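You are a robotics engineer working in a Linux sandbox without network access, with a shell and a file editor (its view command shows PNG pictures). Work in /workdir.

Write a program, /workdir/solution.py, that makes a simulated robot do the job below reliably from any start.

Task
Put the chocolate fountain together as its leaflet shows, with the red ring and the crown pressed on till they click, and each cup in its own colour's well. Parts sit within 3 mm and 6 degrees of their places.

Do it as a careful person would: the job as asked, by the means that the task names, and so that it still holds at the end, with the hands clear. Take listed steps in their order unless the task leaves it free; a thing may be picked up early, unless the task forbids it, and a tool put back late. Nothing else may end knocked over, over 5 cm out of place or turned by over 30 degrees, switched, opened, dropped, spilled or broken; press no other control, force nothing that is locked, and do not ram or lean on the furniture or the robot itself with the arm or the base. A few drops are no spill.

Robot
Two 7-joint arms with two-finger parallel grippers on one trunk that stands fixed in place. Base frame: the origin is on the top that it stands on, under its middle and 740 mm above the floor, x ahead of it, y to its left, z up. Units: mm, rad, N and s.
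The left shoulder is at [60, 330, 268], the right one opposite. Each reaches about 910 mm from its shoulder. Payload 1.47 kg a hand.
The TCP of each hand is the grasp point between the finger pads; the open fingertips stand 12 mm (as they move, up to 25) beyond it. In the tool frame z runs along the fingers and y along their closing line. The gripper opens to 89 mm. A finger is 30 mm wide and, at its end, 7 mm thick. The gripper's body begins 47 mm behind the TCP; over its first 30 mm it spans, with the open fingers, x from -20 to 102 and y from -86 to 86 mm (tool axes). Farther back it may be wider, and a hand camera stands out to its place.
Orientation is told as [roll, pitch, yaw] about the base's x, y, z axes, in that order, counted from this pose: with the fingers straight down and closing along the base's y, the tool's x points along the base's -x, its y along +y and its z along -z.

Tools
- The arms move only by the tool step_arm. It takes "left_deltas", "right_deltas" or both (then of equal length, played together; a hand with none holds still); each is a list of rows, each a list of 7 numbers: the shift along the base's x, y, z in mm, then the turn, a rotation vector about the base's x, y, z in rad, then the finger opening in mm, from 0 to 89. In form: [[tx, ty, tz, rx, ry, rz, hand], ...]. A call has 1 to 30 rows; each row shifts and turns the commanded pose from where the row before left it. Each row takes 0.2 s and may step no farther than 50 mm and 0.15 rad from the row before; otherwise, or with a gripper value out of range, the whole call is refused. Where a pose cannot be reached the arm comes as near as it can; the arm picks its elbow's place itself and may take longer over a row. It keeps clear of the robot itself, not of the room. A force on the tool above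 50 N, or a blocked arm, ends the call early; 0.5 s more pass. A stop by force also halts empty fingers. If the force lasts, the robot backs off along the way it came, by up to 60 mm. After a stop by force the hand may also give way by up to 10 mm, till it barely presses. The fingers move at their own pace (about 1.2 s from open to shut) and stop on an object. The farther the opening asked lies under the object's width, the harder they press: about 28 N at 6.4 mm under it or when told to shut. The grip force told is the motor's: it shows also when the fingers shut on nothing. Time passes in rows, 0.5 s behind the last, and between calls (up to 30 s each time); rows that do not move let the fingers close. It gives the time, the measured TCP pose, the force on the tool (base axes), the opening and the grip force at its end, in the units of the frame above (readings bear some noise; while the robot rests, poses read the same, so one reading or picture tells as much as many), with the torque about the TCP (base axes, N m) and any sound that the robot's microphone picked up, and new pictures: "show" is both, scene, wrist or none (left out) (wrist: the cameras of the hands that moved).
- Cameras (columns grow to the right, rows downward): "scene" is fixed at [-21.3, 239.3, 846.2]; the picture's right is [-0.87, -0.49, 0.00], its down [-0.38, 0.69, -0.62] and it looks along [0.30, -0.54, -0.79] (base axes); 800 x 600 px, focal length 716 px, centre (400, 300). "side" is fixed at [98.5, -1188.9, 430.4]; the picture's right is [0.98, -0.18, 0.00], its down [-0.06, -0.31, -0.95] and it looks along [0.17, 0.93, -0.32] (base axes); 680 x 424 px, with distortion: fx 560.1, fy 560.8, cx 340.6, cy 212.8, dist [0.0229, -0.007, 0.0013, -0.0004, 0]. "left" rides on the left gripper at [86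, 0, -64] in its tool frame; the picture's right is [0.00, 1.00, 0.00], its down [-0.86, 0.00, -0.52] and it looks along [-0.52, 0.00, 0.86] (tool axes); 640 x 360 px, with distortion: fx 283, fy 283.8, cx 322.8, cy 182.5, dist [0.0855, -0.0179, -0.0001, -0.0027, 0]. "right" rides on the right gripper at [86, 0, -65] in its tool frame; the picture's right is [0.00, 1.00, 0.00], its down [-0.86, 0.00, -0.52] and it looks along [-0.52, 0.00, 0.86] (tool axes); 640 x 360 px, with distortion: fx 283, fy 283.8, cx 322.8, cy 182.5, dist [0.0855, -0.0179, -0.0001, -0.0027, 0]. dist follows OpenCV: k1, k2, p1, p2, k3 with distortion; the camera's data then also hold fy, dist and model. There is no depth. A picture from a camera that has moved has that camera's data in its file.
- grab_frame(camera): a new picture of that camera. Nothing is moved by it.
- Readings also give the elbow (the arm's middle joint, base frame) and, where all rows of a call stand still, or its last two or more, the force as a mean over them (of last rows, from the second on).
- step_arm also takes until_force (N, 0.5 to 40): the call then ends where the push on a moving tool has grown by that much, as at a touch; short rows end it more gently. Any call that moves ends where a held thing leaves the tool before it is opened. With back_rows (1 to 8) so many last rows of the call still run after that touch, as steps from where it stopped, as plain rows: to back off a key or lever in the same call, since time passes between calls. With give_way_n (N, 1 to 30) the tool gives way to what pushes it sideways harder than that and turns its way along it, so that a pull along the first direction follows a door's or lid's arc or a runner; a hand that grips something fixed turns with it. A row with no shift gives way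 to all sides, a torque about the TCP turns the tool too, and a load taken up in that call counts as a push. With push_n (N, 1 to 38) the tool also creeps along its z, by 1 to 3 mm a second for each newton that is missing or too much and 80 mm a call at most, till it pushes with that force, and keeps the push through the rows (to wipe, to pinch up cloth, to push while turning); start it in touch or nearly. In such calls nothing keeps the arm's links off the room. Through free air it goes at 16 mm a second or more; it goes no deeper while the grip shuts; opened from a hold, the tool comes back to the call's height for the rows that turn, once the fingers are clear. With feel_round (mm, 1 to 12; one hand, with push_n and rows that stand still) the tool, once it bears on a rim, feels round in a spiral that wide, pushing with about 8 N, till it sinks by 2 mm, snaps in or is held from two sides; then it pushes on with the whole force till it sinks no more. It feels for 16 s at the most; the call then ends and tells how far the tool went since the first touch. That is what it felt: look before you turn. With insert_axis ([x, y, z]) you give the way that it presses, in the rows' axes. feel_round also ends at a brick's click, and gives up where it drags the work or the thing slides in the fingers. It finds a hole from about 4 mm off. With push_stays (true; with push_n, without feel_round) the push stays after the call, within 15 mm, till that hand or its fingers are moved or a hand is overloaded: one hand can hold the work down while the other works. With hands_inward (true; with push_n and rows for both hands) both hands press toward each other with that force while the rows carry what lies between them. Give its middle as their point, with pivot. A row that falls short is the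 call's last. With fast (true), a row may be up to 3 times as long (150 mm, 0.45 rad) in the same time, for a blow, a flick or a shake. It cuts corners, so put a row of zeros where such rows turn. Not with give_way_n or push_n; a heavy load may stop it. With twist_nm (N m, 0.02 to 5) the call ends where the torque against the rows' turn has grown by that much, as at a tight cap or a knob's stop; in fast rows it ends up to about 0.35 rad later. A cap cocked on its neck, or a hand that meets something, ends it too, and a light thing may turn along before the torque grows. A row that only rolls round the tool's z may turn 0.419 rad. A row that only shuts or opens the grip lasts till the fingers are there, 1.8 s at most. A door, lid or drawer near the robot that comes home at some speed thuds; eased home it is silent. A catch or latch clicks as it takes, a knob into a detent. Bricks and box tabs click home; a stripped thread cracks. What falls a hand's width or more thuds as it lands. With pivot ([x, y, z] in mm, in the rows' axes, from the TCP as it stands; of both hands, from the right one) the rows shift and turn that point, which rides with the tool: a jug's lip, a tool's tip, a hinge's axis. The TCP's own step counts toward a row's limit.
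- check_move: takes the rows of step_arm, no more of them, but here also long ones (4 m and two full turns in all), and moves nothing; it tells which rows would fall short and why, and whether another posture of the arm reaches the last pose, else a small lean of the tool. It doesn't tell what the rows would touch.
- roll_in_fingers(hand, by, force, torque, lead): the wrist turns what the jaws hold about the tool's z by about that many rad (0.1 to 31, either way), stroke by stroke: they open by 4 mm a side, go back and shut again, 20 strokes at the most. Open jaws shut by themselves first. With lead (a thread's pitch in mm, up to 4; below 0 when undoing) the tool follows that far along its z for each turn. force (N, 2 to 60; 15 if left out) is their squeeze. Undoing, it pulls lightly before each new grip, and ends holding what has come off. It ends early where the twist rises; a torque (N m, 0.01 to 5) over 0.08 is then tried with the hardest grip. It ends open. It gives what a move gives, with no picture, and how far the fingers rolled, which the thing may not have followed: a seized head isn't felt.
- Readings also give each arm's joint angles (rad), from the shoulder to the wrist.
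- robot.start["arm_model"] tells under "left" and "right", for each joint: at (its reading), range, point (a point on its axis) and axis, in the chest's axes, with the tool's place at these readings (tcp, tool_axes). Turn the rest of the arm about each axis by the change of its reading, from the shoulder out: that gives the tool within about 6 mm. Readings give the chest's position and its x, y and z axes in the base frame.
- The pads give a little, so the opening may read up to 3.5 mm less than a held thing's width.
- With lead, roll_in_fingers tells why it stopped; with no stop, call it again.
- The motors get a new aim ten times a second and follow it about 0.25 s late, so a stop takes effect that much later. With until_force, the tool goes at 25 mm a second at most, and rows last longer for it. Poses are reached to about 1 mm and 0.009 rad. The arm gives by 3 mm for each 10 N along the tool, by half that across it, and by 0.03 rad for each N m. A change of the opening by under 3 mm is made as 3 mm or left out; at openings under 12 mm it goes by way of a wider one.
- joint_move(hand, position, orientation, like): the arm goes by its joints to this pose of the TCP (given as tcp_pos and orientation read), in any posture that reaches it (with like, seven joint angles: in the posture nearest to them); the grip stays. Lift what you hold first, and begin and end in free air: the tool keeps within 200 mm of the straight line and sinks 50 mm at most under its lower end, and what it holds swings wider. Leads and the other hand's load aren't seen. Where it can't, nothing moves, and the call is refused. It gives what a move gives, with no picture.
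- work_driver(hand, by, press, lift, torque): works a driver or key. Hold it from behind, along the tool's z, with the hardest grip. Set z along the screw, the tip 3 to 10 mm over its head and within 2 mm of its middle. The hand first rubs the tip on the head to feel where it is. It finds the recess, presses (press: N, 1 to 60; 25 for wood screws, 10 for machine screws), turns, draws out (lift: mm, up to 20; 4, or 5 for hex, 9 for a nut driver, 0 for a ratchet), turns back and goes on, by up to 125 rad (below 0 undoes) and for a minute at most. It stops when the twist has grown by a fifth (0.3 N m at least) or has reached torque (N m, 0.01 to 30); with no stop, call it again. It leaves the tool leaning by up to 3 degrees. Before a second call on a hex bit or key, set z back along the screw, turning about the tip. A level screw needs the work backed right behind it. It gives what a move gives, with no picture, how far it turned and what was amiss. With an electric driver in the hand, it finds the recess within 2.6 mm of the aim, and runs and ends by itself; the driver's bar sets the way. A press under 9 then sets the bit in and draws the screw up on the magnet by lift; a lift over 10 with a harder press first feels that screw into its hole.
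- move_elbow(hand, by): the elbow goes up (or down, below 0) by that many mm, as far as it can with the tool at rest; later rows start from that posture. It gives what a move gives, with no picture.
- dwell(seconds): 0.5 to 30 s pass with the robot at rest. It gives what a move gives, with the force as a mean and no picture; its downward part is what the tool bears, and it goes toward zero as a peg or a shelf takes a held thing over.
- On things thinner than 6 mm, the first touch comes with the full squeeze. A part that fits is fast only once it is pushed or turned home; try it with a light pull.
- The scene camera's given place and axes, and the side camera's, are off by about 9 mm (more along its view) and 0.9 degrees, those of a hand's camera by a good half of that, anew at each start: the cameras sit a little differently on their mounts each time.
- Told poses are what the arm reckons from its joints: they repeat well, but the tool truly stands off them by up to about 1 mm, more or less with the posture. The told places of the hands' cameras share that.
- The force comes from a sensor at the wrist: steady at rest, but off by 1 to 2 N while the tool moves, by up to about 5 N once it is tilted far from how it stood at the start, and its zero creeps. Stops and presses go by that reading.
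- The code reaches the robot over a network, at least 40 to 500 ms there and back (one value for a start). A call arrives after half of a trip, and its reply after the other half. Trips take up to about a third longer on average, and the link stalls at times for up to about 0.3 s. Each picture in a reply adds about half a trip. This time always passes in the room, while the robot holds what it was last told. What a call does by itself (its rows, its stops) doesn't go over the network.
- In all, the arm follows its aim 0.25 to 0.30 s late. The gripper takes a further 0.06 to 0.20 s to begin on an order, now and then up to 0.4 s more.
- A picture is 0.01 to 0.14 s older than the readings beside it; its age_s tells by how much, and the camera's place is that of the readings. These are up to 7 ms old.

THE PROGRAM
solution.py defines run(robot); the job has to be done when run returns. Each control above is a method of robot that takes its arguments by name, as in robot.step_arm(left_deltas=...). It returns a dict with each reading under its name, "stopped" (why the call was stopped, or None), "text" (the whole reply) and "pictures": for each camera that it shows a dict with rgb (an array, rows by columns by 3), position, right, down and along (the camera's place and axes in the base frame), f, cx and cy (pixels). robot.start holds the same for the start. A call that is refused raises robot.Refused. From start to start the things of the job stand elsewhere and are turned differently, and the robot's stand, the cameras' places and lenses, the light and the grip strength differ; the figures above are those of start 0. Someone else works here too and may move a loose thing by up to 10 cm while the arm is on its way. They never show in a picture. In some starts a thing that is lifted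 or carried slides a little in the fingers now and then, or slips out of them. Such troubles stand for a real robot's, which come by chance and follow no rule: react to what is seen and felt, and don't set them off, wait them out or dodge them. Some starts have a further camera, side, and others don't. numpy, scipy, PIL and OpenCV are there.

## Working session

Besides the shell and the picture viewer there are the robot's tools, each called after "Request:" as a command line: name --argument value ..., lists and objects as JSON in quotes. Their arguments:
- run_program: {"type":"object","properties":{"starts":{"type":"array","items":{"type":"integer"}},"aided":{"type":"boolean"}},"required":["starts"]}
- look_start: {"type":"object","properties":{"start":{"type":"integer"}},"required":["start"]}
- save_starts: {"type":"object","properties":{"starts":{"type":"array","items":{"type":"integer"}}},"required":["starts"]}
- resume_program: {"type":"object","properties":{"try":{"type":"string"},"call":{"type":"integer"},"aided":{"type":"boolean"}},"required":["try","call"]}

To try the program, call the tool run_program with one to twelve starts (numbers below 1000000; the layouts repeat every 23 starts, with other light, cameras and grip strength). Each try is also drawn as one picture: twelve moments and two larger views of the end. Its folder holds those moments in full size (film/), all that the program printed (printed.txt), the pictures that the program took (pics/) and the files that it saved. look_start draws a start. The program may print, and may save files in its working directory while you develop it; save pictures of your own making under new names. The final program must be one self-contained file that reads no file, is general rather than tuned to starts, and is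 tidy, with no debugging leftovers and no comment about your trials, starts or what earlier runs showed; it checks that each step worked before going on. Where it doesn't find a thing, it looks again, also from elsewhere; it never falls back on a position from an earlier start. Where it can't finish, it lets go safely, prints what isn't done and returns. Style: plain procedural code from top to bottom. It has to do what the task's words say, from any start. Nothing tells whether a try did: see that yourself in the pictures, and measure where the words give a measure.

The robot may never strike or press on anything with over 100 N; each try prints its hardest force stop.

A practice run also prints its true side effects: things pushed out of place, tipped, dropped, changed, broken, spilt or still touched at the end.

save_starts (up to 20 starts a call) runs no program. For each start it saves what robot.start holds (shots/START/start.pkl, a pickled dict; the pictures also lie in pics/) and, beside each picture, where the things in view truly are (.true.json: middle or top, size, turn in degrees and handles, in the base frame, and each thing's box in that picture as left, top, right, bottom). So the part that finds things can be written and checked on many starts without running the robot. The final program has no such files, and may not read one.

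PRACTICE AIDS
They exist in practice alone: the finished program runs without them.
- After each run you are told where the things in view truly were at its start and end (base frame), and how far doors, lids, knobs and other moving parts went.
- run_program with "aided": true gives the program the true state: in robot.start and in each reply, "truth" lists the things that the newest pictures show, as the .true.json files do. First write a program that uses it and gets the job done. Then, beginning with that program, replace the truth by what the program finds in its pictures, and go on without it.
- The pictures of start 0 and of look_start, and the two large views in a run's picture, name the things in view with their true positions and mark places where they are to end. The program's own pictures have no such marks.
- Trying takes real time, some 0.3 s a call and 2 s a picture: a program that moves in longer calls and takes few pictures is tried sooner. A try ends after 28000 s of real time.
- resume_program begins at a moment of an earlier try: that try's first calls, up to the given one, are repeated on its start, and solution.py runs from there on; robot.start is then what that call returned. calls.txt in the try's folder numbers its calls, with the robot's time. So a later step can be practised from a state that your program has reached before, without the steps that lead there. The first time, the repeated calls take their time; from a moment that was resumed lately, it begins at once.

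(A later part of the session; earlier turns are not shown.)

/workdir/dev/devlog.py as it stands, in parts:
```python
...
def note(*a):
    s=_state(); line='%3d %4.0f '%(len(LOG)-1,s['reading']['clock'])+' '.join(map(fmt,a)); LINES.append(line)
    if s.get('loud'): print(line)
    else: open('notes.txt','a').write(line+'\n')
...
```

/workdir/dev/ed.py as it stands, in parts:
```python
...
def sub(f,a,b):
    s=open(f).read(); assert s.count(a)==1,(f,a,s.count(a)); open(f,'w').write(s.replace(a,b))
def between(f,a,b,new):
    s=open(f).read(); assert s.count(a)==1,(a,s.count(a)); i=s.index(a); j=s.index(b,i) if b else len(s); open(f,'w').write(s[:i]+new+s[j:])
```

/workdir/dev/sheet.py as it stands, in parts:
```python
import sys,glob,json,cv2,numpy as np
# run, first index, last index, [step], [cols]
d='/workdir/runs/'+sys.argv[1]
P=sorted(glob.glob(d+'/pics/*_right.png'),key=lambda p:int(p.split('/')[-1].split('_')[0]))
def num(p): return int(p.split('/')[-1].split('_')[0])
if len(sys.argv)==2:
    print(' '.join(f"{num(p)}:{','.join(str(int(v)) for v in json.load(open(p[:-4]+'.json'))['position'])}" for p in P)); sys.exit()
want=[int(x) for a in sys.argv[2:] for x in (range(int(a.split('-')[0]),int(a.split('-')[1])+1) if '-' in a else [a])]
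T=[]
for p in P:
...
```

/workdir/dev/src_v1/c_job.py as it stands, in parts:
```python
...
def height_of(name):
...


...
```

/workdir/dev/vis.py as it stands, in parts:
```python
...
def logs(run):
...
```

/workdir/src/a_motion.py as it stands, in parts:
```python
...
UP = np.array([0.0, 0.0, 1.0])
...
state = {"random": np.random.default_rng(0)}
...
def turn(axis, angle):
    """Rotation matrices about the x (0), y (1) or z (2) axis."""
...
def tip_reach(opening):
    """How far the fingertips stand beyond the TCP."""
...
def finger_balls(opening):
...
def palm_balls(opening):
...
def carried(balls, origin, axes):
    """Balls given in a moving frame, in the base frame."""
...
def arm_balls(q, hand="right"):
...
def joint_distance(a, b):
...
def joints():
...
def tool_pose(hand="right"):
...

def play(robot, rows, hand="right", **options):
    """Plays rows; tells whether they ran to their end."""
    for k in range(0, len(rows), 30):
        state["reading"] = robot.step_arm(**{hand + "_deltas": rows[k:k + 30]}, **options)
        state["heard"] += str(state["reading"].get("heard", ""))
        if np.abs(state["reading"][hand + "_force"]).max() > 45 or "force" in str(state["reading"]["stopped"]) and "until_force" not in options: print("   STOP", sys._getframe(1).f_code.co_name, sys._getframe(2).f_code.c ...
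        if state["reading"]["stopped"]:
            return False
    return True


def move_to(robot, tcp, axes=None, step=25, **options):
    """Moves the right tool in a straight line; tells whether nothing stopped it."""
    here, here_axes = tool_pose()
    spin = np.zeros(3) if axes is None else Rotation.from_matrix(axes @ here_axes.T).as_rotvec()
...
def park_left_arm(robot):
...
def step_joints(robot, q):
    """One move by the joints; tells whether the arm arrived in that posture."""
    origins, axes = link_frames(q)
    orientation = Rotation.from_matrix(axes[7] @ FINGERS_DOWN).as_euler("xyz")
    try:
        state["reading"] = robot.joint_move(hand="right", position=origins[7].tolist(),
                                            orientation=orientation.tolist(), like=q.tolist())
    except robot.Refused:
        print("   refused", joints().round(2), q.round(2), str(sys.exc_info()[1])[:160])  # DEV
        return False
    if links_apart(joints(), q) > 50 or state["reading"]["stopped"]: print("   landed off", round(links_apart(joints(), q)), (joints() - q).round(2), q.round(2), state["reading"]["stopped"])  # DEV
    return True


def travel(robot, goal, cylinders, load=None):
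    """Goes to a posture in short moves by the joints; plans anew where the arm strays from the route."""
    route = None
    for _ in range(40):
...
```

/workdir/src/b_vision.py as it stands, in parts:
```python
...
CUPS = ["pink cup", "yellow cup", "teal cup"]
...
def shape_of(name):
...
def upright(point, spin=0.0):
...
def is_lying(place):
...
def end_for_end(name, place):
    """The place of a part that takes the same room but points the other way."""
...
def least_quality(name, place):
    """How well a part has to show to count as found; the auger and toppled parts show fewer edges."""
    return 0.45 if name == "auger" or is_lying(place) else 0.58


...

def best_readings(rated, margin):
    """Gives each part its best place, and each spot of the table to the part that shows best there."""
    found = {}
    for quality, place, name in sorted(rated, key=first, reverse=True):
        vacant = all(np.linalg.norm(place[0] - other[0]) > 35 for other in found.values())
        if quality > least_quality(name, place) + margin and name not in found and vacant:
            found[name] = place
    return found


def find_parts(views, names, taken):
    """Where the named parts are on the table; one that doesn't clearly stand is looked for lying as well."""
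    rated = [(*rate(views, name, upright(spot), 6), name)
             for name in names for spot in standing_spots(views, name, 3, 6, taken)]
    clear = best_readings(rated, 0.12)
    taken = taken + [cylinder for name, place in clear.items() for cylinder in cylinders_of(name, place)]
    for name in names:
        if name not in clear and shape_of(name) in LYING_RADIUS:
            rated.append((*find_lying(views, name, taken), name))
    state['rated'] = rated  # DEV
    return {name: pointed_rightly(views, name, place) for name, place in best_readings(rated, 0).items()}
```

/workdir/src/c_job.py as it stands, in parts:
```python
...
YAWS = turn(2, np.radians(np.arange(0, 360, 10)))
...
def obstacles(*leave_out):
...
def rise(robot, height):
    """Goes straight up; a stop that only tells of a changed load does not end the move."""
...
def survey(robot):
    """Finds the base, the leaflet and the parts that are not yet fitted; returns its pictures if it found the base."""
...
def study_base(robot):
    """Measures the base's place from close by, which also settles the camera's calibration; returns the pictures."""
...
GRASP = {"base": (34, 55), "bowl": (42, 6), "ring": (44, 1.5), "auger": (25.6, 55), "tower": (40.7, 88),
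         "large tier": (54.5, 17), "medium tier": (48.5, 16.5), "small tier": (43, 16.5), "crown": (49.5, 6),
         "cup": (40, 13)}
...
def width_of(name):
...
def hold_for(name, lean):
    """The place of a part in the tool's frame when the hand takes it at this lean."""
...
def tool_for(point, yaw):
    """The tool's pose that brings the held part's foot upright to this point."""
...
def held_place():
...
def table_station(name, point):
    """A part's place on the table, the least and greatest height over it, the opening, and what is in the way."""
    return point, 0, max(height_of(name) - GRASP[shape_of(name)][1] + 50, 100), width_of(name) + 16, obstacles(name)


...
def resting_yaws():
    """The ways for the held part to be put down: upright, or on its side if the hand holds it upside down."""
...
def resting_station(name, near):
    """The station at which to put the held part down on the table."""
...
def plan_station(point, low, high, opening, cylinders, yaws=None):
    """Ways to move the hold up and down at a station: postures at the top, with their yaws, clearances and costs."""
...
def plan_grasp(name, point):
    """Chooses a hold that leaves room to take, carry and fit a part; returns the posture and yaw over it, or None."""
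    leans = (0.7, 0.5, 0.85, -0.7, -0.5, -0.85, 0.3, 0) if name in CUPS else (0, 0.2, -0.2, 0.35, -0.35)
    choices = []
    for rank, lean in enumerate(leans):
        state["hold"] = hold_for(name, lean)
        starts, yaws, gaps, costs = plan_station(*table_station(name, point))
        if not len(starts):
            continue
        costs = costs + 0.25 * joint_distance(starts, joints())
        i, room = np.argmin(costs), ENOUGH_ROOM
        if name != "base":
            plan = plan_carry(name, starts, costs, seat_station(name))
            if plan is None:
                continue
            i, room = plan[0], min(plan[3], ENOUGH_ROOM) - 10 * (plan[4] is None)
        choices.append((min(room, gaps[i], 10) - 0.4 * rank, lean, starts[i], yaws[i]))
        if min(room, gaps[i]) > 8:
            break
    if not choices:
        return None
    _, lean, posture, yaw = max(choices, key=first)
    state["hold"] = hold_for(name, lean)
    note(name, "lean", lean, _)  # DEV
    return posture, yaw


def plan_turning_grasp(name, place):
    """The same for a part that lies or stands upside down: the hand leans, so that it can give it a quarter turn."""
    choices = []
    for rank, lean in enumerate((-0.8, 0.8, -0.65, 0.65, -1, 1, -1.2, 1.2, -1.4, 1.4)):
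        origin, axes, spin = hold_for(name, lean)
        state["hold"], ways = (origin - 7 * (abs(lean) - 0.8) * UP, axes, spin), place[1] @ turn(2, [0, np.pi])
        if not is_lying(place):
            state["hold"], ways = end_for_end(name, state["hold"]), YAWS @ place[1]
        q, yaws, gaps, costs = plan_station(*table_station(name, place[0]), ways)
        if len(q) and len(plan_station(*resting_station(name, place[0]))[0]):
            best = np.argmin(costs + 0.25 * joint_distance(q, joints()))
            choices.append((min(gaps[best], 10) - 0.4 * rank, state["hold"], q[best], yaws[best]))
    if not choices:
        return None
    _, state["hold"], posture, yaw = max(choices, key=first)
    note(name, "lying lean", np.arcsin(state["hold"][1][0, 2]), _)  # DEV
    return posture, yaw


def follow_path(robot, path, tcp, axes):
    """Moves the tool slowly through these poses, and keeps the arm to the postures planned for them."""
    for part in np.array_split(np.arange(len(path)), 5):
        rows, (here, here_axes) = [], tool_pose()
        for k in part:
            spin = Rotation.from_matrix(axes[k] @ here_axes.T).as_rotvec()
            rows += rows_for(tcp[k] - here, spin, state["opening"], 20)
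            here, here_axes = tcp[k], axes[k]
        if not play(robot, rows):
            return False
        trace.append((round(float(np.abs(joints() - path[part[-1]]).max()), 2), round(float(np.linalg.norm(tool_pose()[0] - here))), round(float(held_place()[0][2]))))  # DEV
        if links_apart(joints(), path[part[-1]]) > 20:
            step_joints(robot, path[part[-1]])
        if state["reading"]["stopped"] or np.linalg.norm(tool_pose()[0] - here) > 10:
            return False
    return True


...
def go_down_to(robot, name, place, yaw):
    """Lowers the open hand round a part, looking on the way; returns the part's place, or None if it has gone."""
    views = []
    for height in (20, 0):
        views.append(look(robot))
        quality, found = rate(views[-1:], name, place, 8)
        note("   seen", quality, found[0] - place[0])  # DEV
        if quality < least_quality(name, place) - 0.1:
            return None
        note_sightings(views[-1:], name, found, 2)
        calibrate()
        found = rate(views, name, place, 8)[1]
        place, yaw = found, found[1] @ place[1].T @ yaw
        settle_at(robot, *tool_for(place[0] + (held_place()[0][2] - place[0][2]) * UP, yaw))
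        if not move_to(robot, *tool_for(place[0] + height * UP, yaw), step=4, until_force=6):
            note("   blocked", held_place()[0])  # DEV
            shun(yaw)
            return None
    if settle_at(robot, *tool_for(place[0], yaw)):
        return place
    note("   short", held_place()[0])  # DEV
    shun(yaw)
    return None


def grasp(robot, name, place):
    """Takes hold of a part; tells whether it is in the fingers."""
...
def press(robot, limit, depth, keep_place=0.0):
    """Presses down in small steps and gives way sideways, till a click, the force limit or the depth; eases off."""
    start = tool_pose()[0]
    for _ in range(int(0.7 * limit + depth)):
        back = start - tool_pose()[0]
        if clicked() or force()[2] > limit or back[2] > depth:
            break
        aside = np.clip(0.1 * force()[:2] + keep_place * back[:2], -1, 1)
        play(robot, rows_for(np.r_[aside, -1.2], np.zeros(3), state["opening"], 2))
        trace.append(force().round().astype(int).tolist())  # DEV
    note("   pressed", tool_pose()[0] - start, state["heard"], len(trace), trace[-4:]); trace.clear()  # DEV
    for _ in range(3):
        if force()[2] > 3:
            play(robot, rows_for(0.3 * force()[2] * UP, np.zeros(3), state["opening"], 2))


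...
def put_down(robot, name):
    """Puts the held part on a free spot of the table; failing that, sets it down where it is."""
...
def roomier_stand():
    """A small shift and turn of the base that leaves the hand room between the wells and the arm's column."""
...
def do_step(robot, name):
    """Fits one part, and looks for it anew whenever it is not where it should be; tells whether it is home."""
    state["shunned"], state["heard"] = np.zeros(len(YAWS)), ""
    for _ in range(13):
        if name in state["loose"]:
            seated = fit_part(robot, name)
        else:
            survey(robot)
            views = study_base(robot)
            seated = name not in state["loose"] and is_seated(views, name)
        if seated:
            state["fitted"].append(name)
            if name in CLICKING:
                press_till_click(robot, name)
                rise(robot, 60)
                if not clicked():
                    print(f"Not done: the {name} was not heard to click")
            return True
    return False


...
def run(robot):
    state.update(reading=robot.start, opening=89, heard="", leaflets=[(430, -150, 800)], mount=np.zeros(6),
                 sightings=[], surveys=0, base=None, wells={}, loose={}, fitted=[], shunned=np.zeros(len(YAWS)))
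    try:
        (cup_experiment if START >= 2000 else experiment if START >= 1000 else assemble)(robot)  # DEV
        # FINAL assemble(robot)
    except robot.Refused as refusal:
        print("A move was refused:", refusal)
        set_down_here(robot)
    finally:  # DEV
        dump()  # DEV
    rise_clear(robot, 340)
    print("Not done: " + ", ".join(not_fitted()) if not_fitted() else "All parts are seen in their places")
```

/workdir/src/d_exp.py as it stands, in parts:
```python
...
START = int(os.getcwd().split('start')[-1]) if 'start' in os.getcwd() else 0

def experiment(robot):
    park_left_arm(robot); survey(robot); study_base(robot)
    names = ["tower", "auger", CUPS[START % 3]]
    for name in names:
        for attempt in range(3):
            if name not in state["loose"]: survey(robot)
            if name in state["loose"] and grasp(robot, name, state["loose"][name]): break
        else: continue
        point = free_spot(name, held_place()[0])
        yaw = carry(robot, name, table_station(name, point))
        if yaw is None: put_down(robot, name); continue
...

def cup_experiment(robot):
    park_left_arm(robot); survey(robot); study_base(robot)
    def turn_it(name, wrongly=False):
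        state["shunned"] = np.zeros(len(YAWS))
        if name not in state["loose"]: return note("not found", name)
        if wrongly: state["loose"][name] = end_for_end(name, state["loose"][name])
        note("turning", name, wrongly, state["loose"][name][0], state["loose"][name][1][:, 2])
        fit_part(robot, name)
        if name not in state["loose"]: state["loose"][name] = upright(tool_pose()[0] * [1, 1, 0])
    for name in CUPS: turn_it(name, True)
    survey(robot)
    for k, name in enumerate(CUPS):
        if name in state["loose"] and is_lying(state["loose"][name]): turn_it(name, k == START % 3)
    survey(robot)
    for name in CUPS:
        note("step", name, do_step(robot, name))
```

View /tmp/a.png

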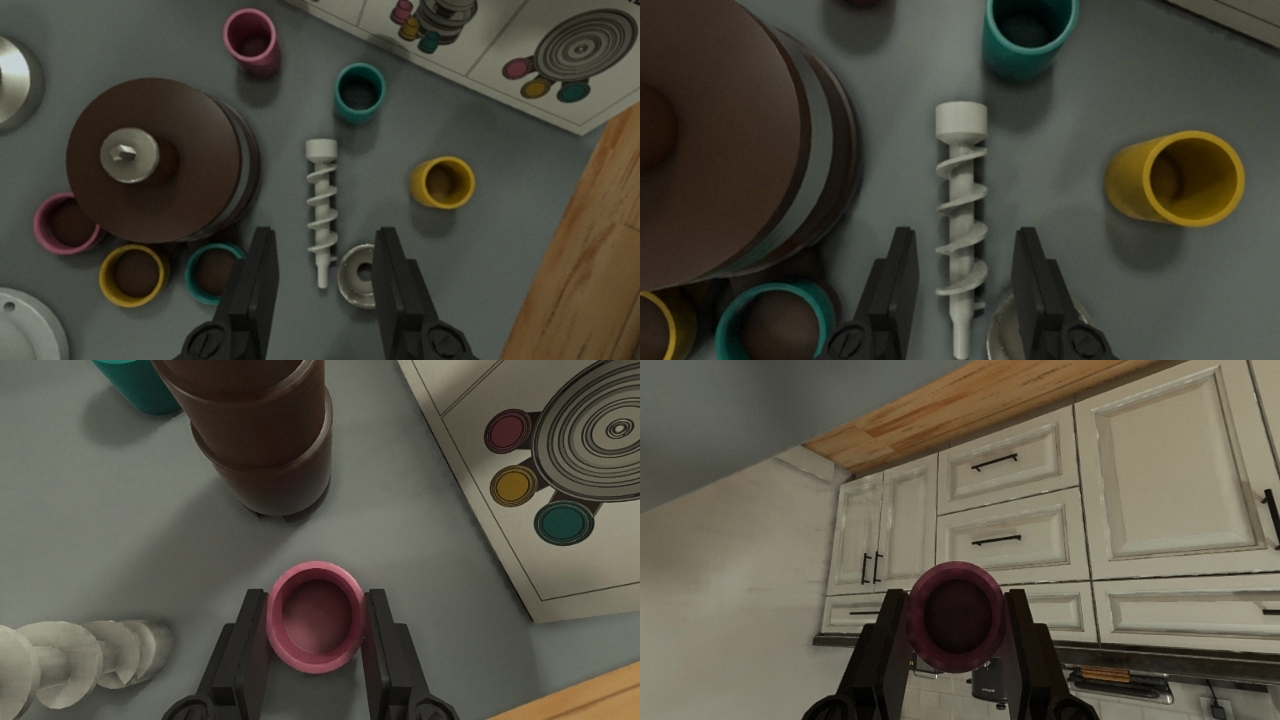

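```bash
cd /workdir/dev && python3 - <<'E'
from ed import *
sub(V,'''    """How well a part has to show to count as found; the auger and toppled parts show fewer edges."""
    return 0.45 if name == "auger" or is_lying(place) else 0.58
''','''    """How well a part has to show to count as found; the auger and a toppled tower show fewer edges."""
    if name in CUPS:
        return 0.68 if is_lying(place) else 0.58
    return 0.45 if name == "auger" or is_lying(place) else 0.58
''')
sub(V,'''def best_readings(rated, margin):
    """Gives each part its best place, and each spot of the table to the part that shows best there."""
''','''def best_readings(rated, only_clear):
    """Gives each part its best place, and each spot of the table to the part that shows best there."""
''')
sub(V,'''        if quality > least_quality(name, place) + margin and''','''        margin = only_clear * (0.28 if name in CUPS else 0.12)
        if quality > least_quality(name, place) + margin and''')
sub(V,"best_readings(rated, 0.12)","best_readings(rated, True)")
sub(V,"best_readings(rated, 0).items()","best_readings(rated, False).items()")
between(J,"def plan_turning_grasp(name, place):","    if not choices:\n        return None\n    _, state",'''def plan_turning_grasp(name, place):
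    """The same for a part that lies or stands upside down: the hand leans, so that it can give it a quarter turn."""
    choices, deeper = [], 9 if name in CUPS else 0
    for rank, lean in enumerate((-0.8, 0.8, -0.65, 0.65, -1, 1, -0.5, 0.5, -1.2, 1.2, -1.4, 1.4)):
        origin, axes, spin = hold_for(name, lean)
        state["hold"] = origin - 7 * (abs(lean) - 0.8) * UP - deeper * axes[:, 2], axes, spin
        ways = place[1] @ turn(2, [0, np.pi])
        if not is_lying(place):
            state["hold"], ways = end_for_end(name, state["hold"]), YAWS @ place[1]
        q, yaws, gaps, costs = plan_station(*table_station(name, place[0]), ways)
        end_gaps = plan_station(*resting_station(name, place[0]))[2] if len(q) else []
        if len(end_gaps):
            best = np.argmin(costs + 0.25 * joint_distance(q, joints()))
            choices.append((min(gaps[best], max(end_gaps), 10) - 0.4 * rank, state["hold"], q[best], yaws[best]))
''')
sub(J,"- deeper * axes[:, 2]","+ deeper * axes[:, 2]")
sub(J,'''    return point, 0, max(height_of(name) - GRASP[shape_of(name)][1] + 50, 100), width_of(name) + 16, obstacles(name)
''','''    hover = max(height_of(name) - GRASP[shape_of(name)][1] + 50, 100)
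    return point, 0, hover, width_of(name) + state["spare opening"], obstacles(name)
''')
sub(J,'''            note("   blocked", held_place()[0])  # DEV
''','''            note("   blocked", held_place()[0])  # DEV
            state["spare opening"] = 7
''')
sub(J,'''    if plan is None:
        state["loose"].pop(name, None)
''','''    if plan is None:
        state["spare opening"] = 7
        state["loose"].pop(name, None)
''')
sub(J,'''    state["shunned"], state["heard"] = np.zeros(len(YAWS)), ""
''','''    state["shunned"], state["heard"], state["spare opening"] = np.zeros(len(YAWS)), "", 16
''')
sub(J,'''    for _ in range(3):
        stand = roomier_stand()''','''    state["spare opening"] = 16
    for _ in range(3):
        stand = roomier_stand()''')
sub('/workdir/src/d_exp.py',"def experiment(robot):\n","def experiment(robot):\n    state['spare opening'] = 16\n")
sub('/workdir/src/d_exp.py',"def cup_experiment(robot):\n","def cup_experiment(robot):\n    state['spare opening'] = 16\n")
E
cat > t15.py <<'E'
from vis import *
import c_job as C
from c_job import *
C.note=lambda *a: print('   ',*a)
for run,k,n in (('025_start1000',43,'auger'),('025_start2004',42,'teal cup'),('025_start2004',15,'pink cup')):
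    L=logs(run); state.update(L[k]['mem']); state['reading']=L[k-1]['state']; state['shunned']=np.zeros(36)
    q=state['reading']['left_joint angles']; state['left arm']=arm_balls(q,'left')[::2]
    P={'auger':(np.array([340.4,-497.5,13]),turn(2,np.arctan2(-42.7,-90.4))@turn(1,np.pi/2),0),'teal cup':(np.array([273.8,-40.1,20]),turn(2,-0.5)@turn(1,np.pi/2),0),'pink cup':end_for_end('cup',upright([422.7,-574.3,0]))}[n]
    for sp in (16,7):
        state['spare opening']=sp; q,yaw=plan_turning_grasp(n,P); out=[]
        st=resting_station(n,P[0])
        for pt,y in ((P[0],yaw),(st[0],resting_yaws()[0])):
            t,A=tool_for(pt,y); f=carried(finger_balls(width_of(n)),t,A); p=carried(palm_balls(width_of(n)),t,A); out.append('fingers low %.1f palm low %.1f'%((f[:,2]-f[:,3]).min(),(p[:,2]-p[:,3]).min()))
        tip=(tip_reach(width_of(n))*UP-state['hold'][0])@state['hold'][1]; print(sp,out,'tip in part',tip.round(1))
E
python3 t15.py
python3 - <<'E'
import numpy as np,glob,os
for s in (104,111):
    rows=[l.split() for l in open(f'/workdir/runs/024_start{s}/calls.txt')]; t=np.array([float(r[1]) for r in rows]); d=np.diff(np.r_[0,t])
    # runs of short step_arm calls = presses; print any long call inside or right after
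    short=(d<np.percentile(d,10)+0.35)&np.array([r[3]=='step_arm' for r in rows]); i=0
    while i<len(d):
        j=i
        while j<len(d) and short[j]: j+=1
        if j-i>=6: print(s,'calls',i+1,j,'t',t[i],'then',d[j:j+4].round(1))
        i=j+1
E
```

```text
    auger lying lean -1.0 3.4007190704345702
16 ['fingers low 4.4 palm low 49.1', 'fingers low 54.9 palm low 27.9'] tip in part [ 1.2  0.  66.9]
    auger lying lean 1.3999999999999997 4.447005844116211
7 ['fingers low 6.3 palm low 54.1', 'fingers low 54.3 palm low 31.8'] tip in part [-4.1  0.  69.1]
    teal cup lying lean -0.65 9.2
16 ['fingers low 9.4 palm low 38.9', 'fingers low 5.5 palm low 20.2'] tip in part [-0.6  0.  13.9]
    teal cup lying lean -0.65 9.2
7 ['fingers low 9.4 palm low 38.9', 'fingers low 5.5 palm low 20.2'] tip in part [-0.6  0.  13.9]
    pink cup lying lean 0.6499999999999999 9.2
16 ['fingers low 5.5 palm low 20.2', 'fingers low 9.4 palm low 38.9'] tip in part [ 0.6  0.  20.1]
    pink cup lying lean 0.6499999999999999 9.2
7 ['fingers low 5.5 palm low 20.2', 'fingers low 9.4 palm low 38.9'] tip in part [ 0.6  0.  20.1]
104 calls 74 80 t 155.4 then [4.6 0.9 1.  0.9]
104 calls 102 107 t 189.8 then [3.5 3.4 1.  0.9]
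104 calls 151 158 t 258.3 then [1.2 0.8 0.9 0.8]
104 calls 160 168 t 266.5 then [1.9 0.8 1.3 1.5]
104 calls 216 221 t 337.9 then [1.9 6.  1.3 1.2]
104 calls 230 235 t 359.9 then [4.6 0.9 1.8 0.8]
104 calls 276 281 t 432.4 then [4.9 0.8 2.  1. ]
104 calls 348 353 t 543.7 then [1.2 1.8 0.9 1.9]
104 calls 360 366 t 558.0 then [4.7 0.9 1.1 0.9]
104 calls 394 400 t 604.8 then [1.6 1.9 0.8 1.8]
104 calls 435 446 t 660.4 then [1.3 1.8 0.9 1.1]
104 calls 461 466 t 688.6 then [1.7 1.4 1.4 0.8]
104 calls 510 516 t 752.8 then [2.5 2.1 0.9 0.9]
104 calls 519 525 t 763.4 then [1.7 1.8 0.9 1.4]
111 calls 163 169 t 388.5 then [5.  1.2 2.3 1.3]
111 calls 195 201 t 443.8 then [1.7 1.9 2.2 1.3]
111 calls 242 248 t 525.2 then [4.6 6.4 1.7 1.6]
111 calls 408 413 t 920.6 then [5.  1.3 1.6 1.3]
111 calls 448 453 t 1000.0 then [1.6 2.3 1.2 2.6]
111 calls 581 586 t 1247.0 then [2.3 1.2 2.4 2.6]
111 calls 620 632 t 1317.0 then [2.2 1.3 1.7 1.6]
111 calls 643 651 t 1351.9 then [1.8 1.8 1.5 1.5]
111 calls 690 695 t 1439.0 then [2.3 1.2 4.2 2.3]
```

```bash
cd /workdir
cat > solution.py <<'E'
def run(robot):
    r = robot.start
    print(r["clock"], r["stopped"], r["right_tcp_pos"], r["right_force"], r["right_gripper_width"])
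E
```

```text
(no output)
```

Request:
resume_program --try "024_start104" --call 175

```text
start 104: the program ran to its end; ended at 284 s after 0 calls; force stops 0; side effects: none; picture: runs/026_start104/film.png
truly, at the start (base frame, mm): fountain base middle [240.0, -328.0, 44.0], turned -84.0 degrees; fountain bowl middle [174.0, -132.0, 14.0], turned 7.0 degrees; fountain auger middle [314.0, -622.0, 61.0], turned -76.0 degrees; fountain tower middle [411.0, -496.0, 68.0], turned 28.0 degrees; large fountain tier middle [164.0, -494.0, 14.0], turned -84.0 degrees; medium fountain tier middle [458.0, -125.0, 14.0], turned 161.0 degrees; small fountain tier middle [422.0, -264.0, 14.0], turned -79.0 degrees; topping cup middle [400.0, -580.0, 17.0], turned 92.0 degrees; topping cup middle [342.0, -179.0, 17.0], turned 131.0 degrees; topping cup middle [274.0, -486.0, 17.0], turned -133.0 degrees; sealing ring middle [326.0, -8.0, 5.0], turned -122.0 degrees; fountain crown middle [422.0, -407.0, 12.0], turned 169.0 degrees; lid middle [720.0, -20.0, 354.0], turned 170.0 degrees; salad oil bottle middle [720.0, -20.0, 259.0], turned 170.0 degrees; fountain leaflet middle [584.0, -430.0, 133.0], turned -90.0 degrees; spinner crank middle [714.0, -200.0, 288.0], turned to 0.0 degrees (shut 0.0, open 360.0)
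truly, at the end (base frame, mm): fountain base middle [281.0, -340.0, 44.0], turned -84.0 degrees; fountain bowl middle [307.0, -337.0, 64.0], turned -74.0 degrees; fountain auger middle [314.0, -622.0, 61.0], turned -76.0 degrees; fountain tower middle [411.0, -496.0, 68.0], turned 28.0 degrees; large fountain tier middle [164.0, -494.0, 14.0], turned -84.0 degrees; medium fountain tier middle [458.0, -125.0, 14.0], turned 161.0 degrees; small fountain tier middle [422.0, -264.0, 14.0], turned -79.0 degrees; topping cup middle [400.0, -580.0, 17.0], turned 92.0 degrees; topping cup middle [342.0, -179.0, 17.0], turned 131.0 degrees; topping cup middle [274.0, -486.0, 17.0], turned -133.0 degrees; sealing ring middle [307.0, -337.0, 72.0], turned -175.0 degrees; fountain crown middle [422.0, -407.0, 12.0], turned 169.0 degrees; fountain leaflet middle [584.0, -430.0, 133.0], turned -90.0 degrees; ant moat middle [350.0, 405.0, 11.0], turned -90.0 degrees; feeder basin middle [245.0, 300.0, 12.0], turned -90.0 degrees; feeder leaflet middle [584.0, 410.0, 133.0], turned -90.0 degrees
truly, parts that move: spinner crank turns from 0 (shut) to 360 (open) degrees: 0 at the start, 0 to 0 on the way, 0 at the end
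283.6 None [305.9, -337.0, 113.7] [0.2, -0.3, 0.3] 36.4
```

Request:
resume_program --try "024_start104" --call 169

```text
start 104: the program ran to its end; ended at 276 s after 0 calls; force stops 0; side effects: none; picture: runs/027_start104/film.png
truly, at the start (base frame, mm): fountain base middle [240.0, -328.0, 44.0], turned -84.0 degrees; fountain bowl middle [174.0, -132.0, 14.0], turned 7.0 degrees; fountain auger middle [314.0, -622.0, 61.0], turned -76.0 degrees; fountain tower middle [411.0, -496.0, 68.0], turned 28.0 degrees; large fountain tier middle [164.0, -494.0, 14.0], turned -84.0 degrees; medium fountain tier middle [458.0, -125.0, 14.0], turned 161.0 degrees; small fountain tier middle [422.0, -264.0, 14.0], turned -79.0 degrees; topping cup middle [400.0, -580.0, 17.0], turned 92.0 degrees; topping cup middle [342.0, -179.0, 17.0], turned 131.0 degrees; topping cup middle [274.0, -486.0, 17.0], turned -133.0 degrees; sealing ring middle [326.0, -8.0, 5.0], turned -122.0 degrees; fountain crown middle [422.0, -407.0, 12.0], turned 169.0 degrees; lid middle [720.0, -20.0, 354.0], turned 170.0 degrees; salad oil bottle middle [720.0, -20.0, 259.0], turned 170.0 degrees; fountain leaflet middle [584.0, -430.0, 133.0], turned -90.0 degrees; spinner crank middle [714.0, -200.0, 288.0], turned to 0.0 degrees (shut 0.0, open 360.0)
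truly, at the end (base frame, mm): fountain base middle [281.0, -340.0, 44.0], turned -84.0 degrees; fountain bowl middle [307.0, -337.0, 64.0], turned -74.0 degrees; fountain auger middle [314.0, -622.0, 61.0], turned -76.0 degrees; fountain tower middle [411.0, -496.0, 68.0], turned 28.0 degrees; large fountain tier middle [164.0, -494.0, 14.0], turned -84.0 degrees; medium fountain tier middle [458.0, -125.0, 14.0], turned 161.0 degrees; small fountain tier middle [422.0, -264.0, 14.0], turned -79.0 degrees; topping cup middle [400.0, -580.0, 17.0], turned 92.0 degrees; topping cup middle [342.0, -179.0, 17.0], turned 131.0 degrees; topping cup middle [274.0, -486.0, 17.0], turned -133.0 degrees; sealing ring middle [307.0, -337.0, 72.0], turned -175.0 degrees; fountain crown middle [422.0, -407.0, 12.0], turned 169.0 degrees; fountain leaflet middle [584.0, -430.0, 133.0], turned -90.0 degrees; ant moat middle [350.0, 405.0, 11.0], turned -90.0 degrees; feeder basin middle [245.0, 300.0, 12.0], turned -90.0 degrees; feeder leaflet middle [584.0, 410.0, 133.0], turned -90.0 degrees
truly, parts that move: spinner crank turns from 0 (shut) to 360 (open) degrees: 0 at the start, 0 to 0 on the way, 0 at the end
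275.8 None [304.4, -335.1, 167.5] [-0.1, 0.2, 0.1] 52.4
```

```bash
cd /workdir; sed -n '140,176p;428,472p' runs/024_start104/calls.txt | awk '{d=$2-p; p=$2; printf "%s:%.1f%s ", $1, d, ($4=="joint_move"?"J":"")}'; echo; ls runs/024_start104/pics | grep right.png | cut -d_ -f1 | tr '\n' ' '
```

```text
140:244.6 141:1.6 142:1.0J 143:0.9 144:1.4 145:0.9 146:0.8 147:0.9 148:1.1 149:2.5 150:1.8 151:0.8 152:0.9 153:0.8 154:0.9 155:0.8 156:0.9 157:1.0 158:0.9 159:1.2 160:0.8 161:0.9 162:0.8 163:0.9 164:0.8 165:0.9 166:1.0 167:1.1 168:1.0 169:1.9 170:0.8 171:1.3 172:1.5 173:2.0J 174:0.9 175:1.3 176:0.8 428:366.5 429:0.9 430:1.6 431:0.8 432:0.9 433:2.2 434:2.2 435:0.9 436:0.8 437:0.9 438:0.8 439:0.9 440:0.8 441:0.9 442:0.8 443:0.9 444:1.0 445:0.9 446:0.8 447:1.3 448:1.8 449:0.9 450:1.1 451:1.2 452:2.1J 453:0.8 454:0.9 455:0.8 456:0.8 457:2.0 458:0.8 459:0.8 460:2.6 461:0.8 462:0.9 463:0.8 464:0.9 465:0.8 466:0.9 467:1.7 468:1.4 469:1.4 470:0.8 471:0.9 472:0.8 
000 005 008 010 012 015 019 021 024 026 030 036 039 046 049 051 060 063 073 083 085 088 096 102 110 122 126 140 145 151 161 170 174 199 203 222 225 231 240 243 260 267 271 276 285 288 307 316 320 325 338 341 351 359 362 368 378 382 398 405 410 416 426 430 447 452 457 460 470 474 494 502 534 537 543 551 555 576 585 590 598 608 610 623 631 633 642 649 652 663 668 670 672 
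```

```bash
cd /workdir && for r in '174,199p' '474,502p'; do sed -n $r runs/024_start104/calls.txt | awk '{d=$2-p; p=$2; printf "%s:%.1f%s ", $1, d, ($4=="joint_move"?"J":"")}'; echo; done; for f in runs/02[35]_start{7*,88,104,111}; do [ -f $f/notes.txt ] && grep -h -E "pressed" $f/notes.txt | awk '{n=0; for(i=1;i<=NF;i++) if($i ~ /^[0-9]+$/ && $(i+1) ~ /^\[\[/) n=$i; if(n>=7) print}' | cut -c12-140; done | head -24
```

```text
174:282.3 175:1.3 176:0.8 177:0.9 178:2.2 179:0.8 180:0.9 181:0.8 182:1.4 183:0.9 184:0.8 185:0.9 186:1.6 187:1.5 188:1.6J 189:0.8 190:0.9 191:0.8 192:0.9 193:5.8 194:0.8 195:1.9 196:0.8 197:0.9 198:0.8 199:2.1 
474:701.7 475:1.4 476:1.3 477:1.0 478:1.1 479:2.0 480:3.1 481:1.6J 482:1.6J 483:1.7J 484:0.9 485:0.8 486:0.9 487:0.8 488:1.0 489:4.6 490:0.9 491:1.7 492:0.9 493:0.8 494:0.9 495:1.4 496:0.9 497:3.2 498:1.4 499:1.4 500:1.5 501:1.8 502:0.8 
 pressed [-0.1 -0.1 -3.1] snap 8 [[-2, -3, 10], [-4, -2, 12], [-3, -2, 14], [-4, -4, 18]]
 pressed [1.1 -0.4 -4.9]  10 [[-1, -2, 14], [0, -3, 14], [-1, -2, 14], [0, -1, 13]]
 pressed [-0.3 0.2 -1.6] snap 12 [[-1, -1, 20], [-2, -1, 20], [0, -1, 20], [-3, -3, 24]]
 pressed [1.3 -0.3 -3.6]  11 [[-5, 0, 20], [-3, -2, 20], [-3, -2, 20], [-2, 0, 19]]
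 pressed [0.6 -0.7 -3.3]  11 [[-1, -2, 16], [-2, 0, 18], [-1, 0, 17], [-1, 0, 18]]
 pressed [-0.1 0.2 -1.3] snap 10 [[-1, -2, 13], [-2, -1, 17], [-3, -2, 18], [0, -1, 18]]
 pressed [-0.6 -0.4 -4.8]  9 [[-5, 0, 18], [-6, 0, 21], [-5, 0, 22], [-2, -1, 13]]
 pressed [0.1 -0.3 -1.7] snap 13 [[-1, -1, 26], [-1, 1, 28], [-2, 1, 30], [-1, -2, 30]]
 pressed [1.3 -0.3 -3.4]  10 [[-2, 1, 15], [-2, 0, 16], [-2, 1, 16], [-1, 0, 15]]
 pressed [0.1 -0.2 -1.9] snap 9 [[-3, -1, 14], [-2, 0, 15], [-1, -1, 16], [-1, 1, 16]]
 pressed [0.0 -0.4 -1.6] snap 7 [[-3, -1, 13], [-4, 0, 16], [-3, 1, 18], [-3, 1, 18]]
 pressed [0.4 -0.8 -3.4]  9 [[-2, -1, 13], [-2, -1, 14], [-1, 0, 14], [-1, 0, 14]]
 pressed [-0.3 0.6 -1.2] snap 11 [[-1, 0, 16], [-1, 0, 18], [-1, 0, 19], [-4, 2, 23]]
 pressed [0.6 0.2 -3.1]  9 [[-4, -1, 18], [-4, -1, 18], [-2, 0, 18], [-1, 0, 17]]
 pressed [0.8 0.2 -4.2]  10 [[-1, -1, 14], [-1, -1, 14], [-1, -1, 14], [-1, 1, 14]]
 pressed [-0.4 0.0 -1.7] snap 14 [[-4, 0, 24], [-3, 0, 25], [-4, -1, 26], [-2, 0, 26]]
 pressed [1.0 0.6 -3.2]  11 [[0, 1, 16], [-1, -1, 16], [-2, 2, 17], [-1, 0, 17]]
 pressed [-0.3 -0.2 -1.2] snap 10 [[-2, -1, 15], [-2, 1, 17], [-1, 0, 19], [-4, 1, 22]]
 pressed [-0.1 0.1 -2.4] snap 7 [[-2, 0, 11], [-3, 0, 13], [-4, 0, 17], [-2, -1, 16]]
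 pressed [0.9 -0.3 -3.7]  9 [[-1, 0, 14], [0, -1, 14], [-1, 1, 14], [0, -1, 14]]
 pressed [0.0 0.0 -4.7] snap 10 [[-1, 0, 15], [-2, -1, 17], [-1, 0, 18], [0, 1, 14]]
 pressed [0.9 0.3 -3.2]  10 [[-5, 0, 21], [-4, 0, 22], [-4, 0, 22], [-2, -1, 21]]
 pressed [0.4 -0.5 -3.3]  10 [[-2, 0, 16], [-3, 0, 17], [-2, -2, 17], [-2, 1, 17]]
 pressed [-0.7 -0.3 -1.2] snap 17 [[-4, -1, 19], [-4, -1, 21], [-3, -2, 23], [-5, -1, 26]]
```

Request:
resume_program --try "024_start104" --call 476

```text
start 104: the program ran to its end; ended at 701 s after 0 calls; force stops 0; side effects: fountain crown is still touched; picture: runs/028_start104/film.png
truly, at the start (base frame, mm): fountain base middle [240.0, -328.0, 44.0], turned -84.0 degrees; fountain bowl middle [174.0, -132.0, 14.0], turned 7.0 degrees; fountain auger middle [314.0, -622.0, 61.0], turned -76.0 degrees; fountain tower middle [411.0, -496.0, 68.0], turned 28.0 degrees; large fountain tier middle [164.0, -494.0, 14.0], turned -84.0 degrees; medium fountain tier middle [458.0, -125.0, 14.0], turned 161.0 degrees; small fountain tier middle [422.0, -264.0, 14.0], turned -79.0 degrees; topping cup middle [400.0, -580.0, 17.0], turned 92.0 degrees; topping cup middle [342.0, -179.0, 17.0], turned 131.0 degrees; topping cup middle [274.0, -486.0, 17.0], turned -133.0 degrees; sealing ring middle [326.0, -8.0, 5.0], turned -122.0 degrees; fountain crown middle [422.0, -407.0, 12.0], turned 169.0 degrees; lid middle [720.0, -20.0, 354.0], turned 170.0 degrees; salad oil bottle middle [720.0, -20.0, 259.0], turned 170.0 degrees; fountain leaflet middle [584.0, -430.0, 133.0], turned -90.0 degrees; spinner crank middle [714.0, -200.0, 288.0], turned to 0.0 degrees (shut 0.0, open 360.0)
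truly, at the end (base frame, mm): fountain base middle [281.0, -340.0, 44.0], turned -84.0 degrees; fountain bowl middle [307.0, -337.0, 64.0], turned -74.0 degrees; fountain auger middle [307.0, -337.0, 137.0], turned -25.0 degrees; fountain tower middle [307.0, -338.0, 122.0], turned 36.0 degrees; large fountain tier middle [308.0, -338.0, 108.0], turned -37.0 degrees; medium fountain tier middle [458.0, -125.0, 14.0], turned 168.0 degrees; small fountain tier middle [306.0, -338.0, 166.0], turned -84.0 degrees; topping cup middle [400.0, -580.0, 17.0], turned 92.0 degrees; topping cup middle [342.0, -179.0, 17.0], turned 131.0 degrees; topping cup middle [274.0, -486.0, 17.0], turned -133.0 degrees; sealing ring middle [308.0, -337.0, 71.0], turned -176.0 degrees; fountain crown middle [306.0, -339.0, 195.0], turned 179.0 degrees; fountain leaflet middle [584.0, -430.0, 133.0], turned -90.0 degrees; ant moat middle [350.0, 405.0, 11.0], turned -90.0 degrees; feeder basin middle [245.0, 300.0, 12.0], turned -90.0 degrees; feeder leaflet middle [584.0, 410.0, 133.0], turned -90.0 degrees
truly, parts that move: spinner crank turns from 0 (shut) to 360 (open) degrees: 0 at the start, 0 to 0 on the way, 0 at the end
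700.9 None [304.5, -335.5, 231.7] [1.5, 0.8, 8.7] 36.4
```

```bash
cd /workdir; ls runs | tail -3; ls runs/028_start104; python3 dev/sheet.py 024_start104 | tr ' ' '\n' | awk -F: '$1>=447 && $1<=560' | tr '\n' ' '
```

```text
026_start104
027_start104
028_start104
calls.txt
film
film.png
printed.txt
solution.py
447:321,-251,337 452:474,-471,193 457:475,-472,114 460:475,-472,93 470:371,-391,331 474:372,-391,303 494:371,-390,352 502:390,-319,325 534:332,-173,246 537:332,-173,166 543:331,-172,146 551:212,-335,246 555:215,-335,196 
```

```bash
cd /workdir/dev && python3 - <<'E'
from ed import *
sub(M,'''        if state["reading"]["stopped"]:
            return False
    return True


def move_to''','''        if state["reading"]["stopped"]:
            if not options:
                report_stop()
            return False
    return True


def move_to''')
sub(M,'''def play(robot, rows, hand="right", **options):''','''def report_stop():
    print(f"A move ended early at {tool_pose()[0].round()}: {state['reading']['stopped'].split(';')[0]}")


def play(robot, rows, hand="right", **options):''')
sub(M,'''        if state["reading"]["stopped"]:
            return False
        if links_apart''','''        if state["reading"]["stopped"]:
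            report_stop()
            return False
        if links_apart''')
sub(J,'''        if state["reading"]["stopped"] or np.linalg.norm(tool_pose()[0] - here) > 10:''','''        if state["reading"]["stopped"] or np.linalg.norm(tool_pose()[0] - here) > 10:''')
sub(M,'''        if state["reading"]["stopped"]:
            report_stop()
            return False
        if links_apart''','''        if state["reading"]["stopped"]:
            return False
        if links_apart''')
sub(M,'''state["reading"]["stopped"])  # DEV
    return True


def travel''','''state["reading"]["stopped"])  # DEV
    if state["reading"]["stopped"]:
        report_stop()
    return True


def travel''')
sub(M,'''"""One move by the joints; tells whether the arm arrived in that posture."""''','''"""One move by the joints towards a posture; tells whether the robot accepted it."""''')
sub(J,"(cup_experiment if START","(lying_experiment if START >= 3000 else cup_experiment if START")
open('/workdir/src/d_exp.py','a').write('''

def lying_experiment(robot):
    global plan_grasp, resting_yaws
    state['spare opening'] = 16
    park_left_arm(robot); survey(robot); study_base(robot)
    keep = plan_grasp, resting_yaws
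    def leaning(name, point):
        state["hold"] = hold_for(name, 1.0)
        q, yaws, gaps, costs = plan_station(*table_station(name, point))
        if not len(q): return None
        best = np.argmin(costs + 0.25 * joint_distance(q, joints())); return q[best], yaws[best]
    for name in ("bowl", "ring"): do_step(robot, name)
    plan_grasp = leaning
    ok = grasp(robot, "auger", state["loose"]["auger"])
    resting_yaws = lambda: YAWS @ turn(1, np.copysign(np.pi / 2, state["hold"][1][2][0]))
    if ok: rise(robot, 100); put_down(robot, "auger")
    plan_grasp, resting_yaws = keep
    note("laid down", ok)
    note("step", do_step(robot, "auger"))
''')
E
grep -n "def report_stop" -A3 ../src/a_motion.py; python3 build.py final && python3 lint.py; python3 build.py
```

```text
231:def report_stop():
232-    print(f"A move ended early at {tool_pose()[0].round()}: {state['reading']['stopped'].split(';')[0]}")
233-
234-
1600 lines
unused top ['run']
1713 lines
```

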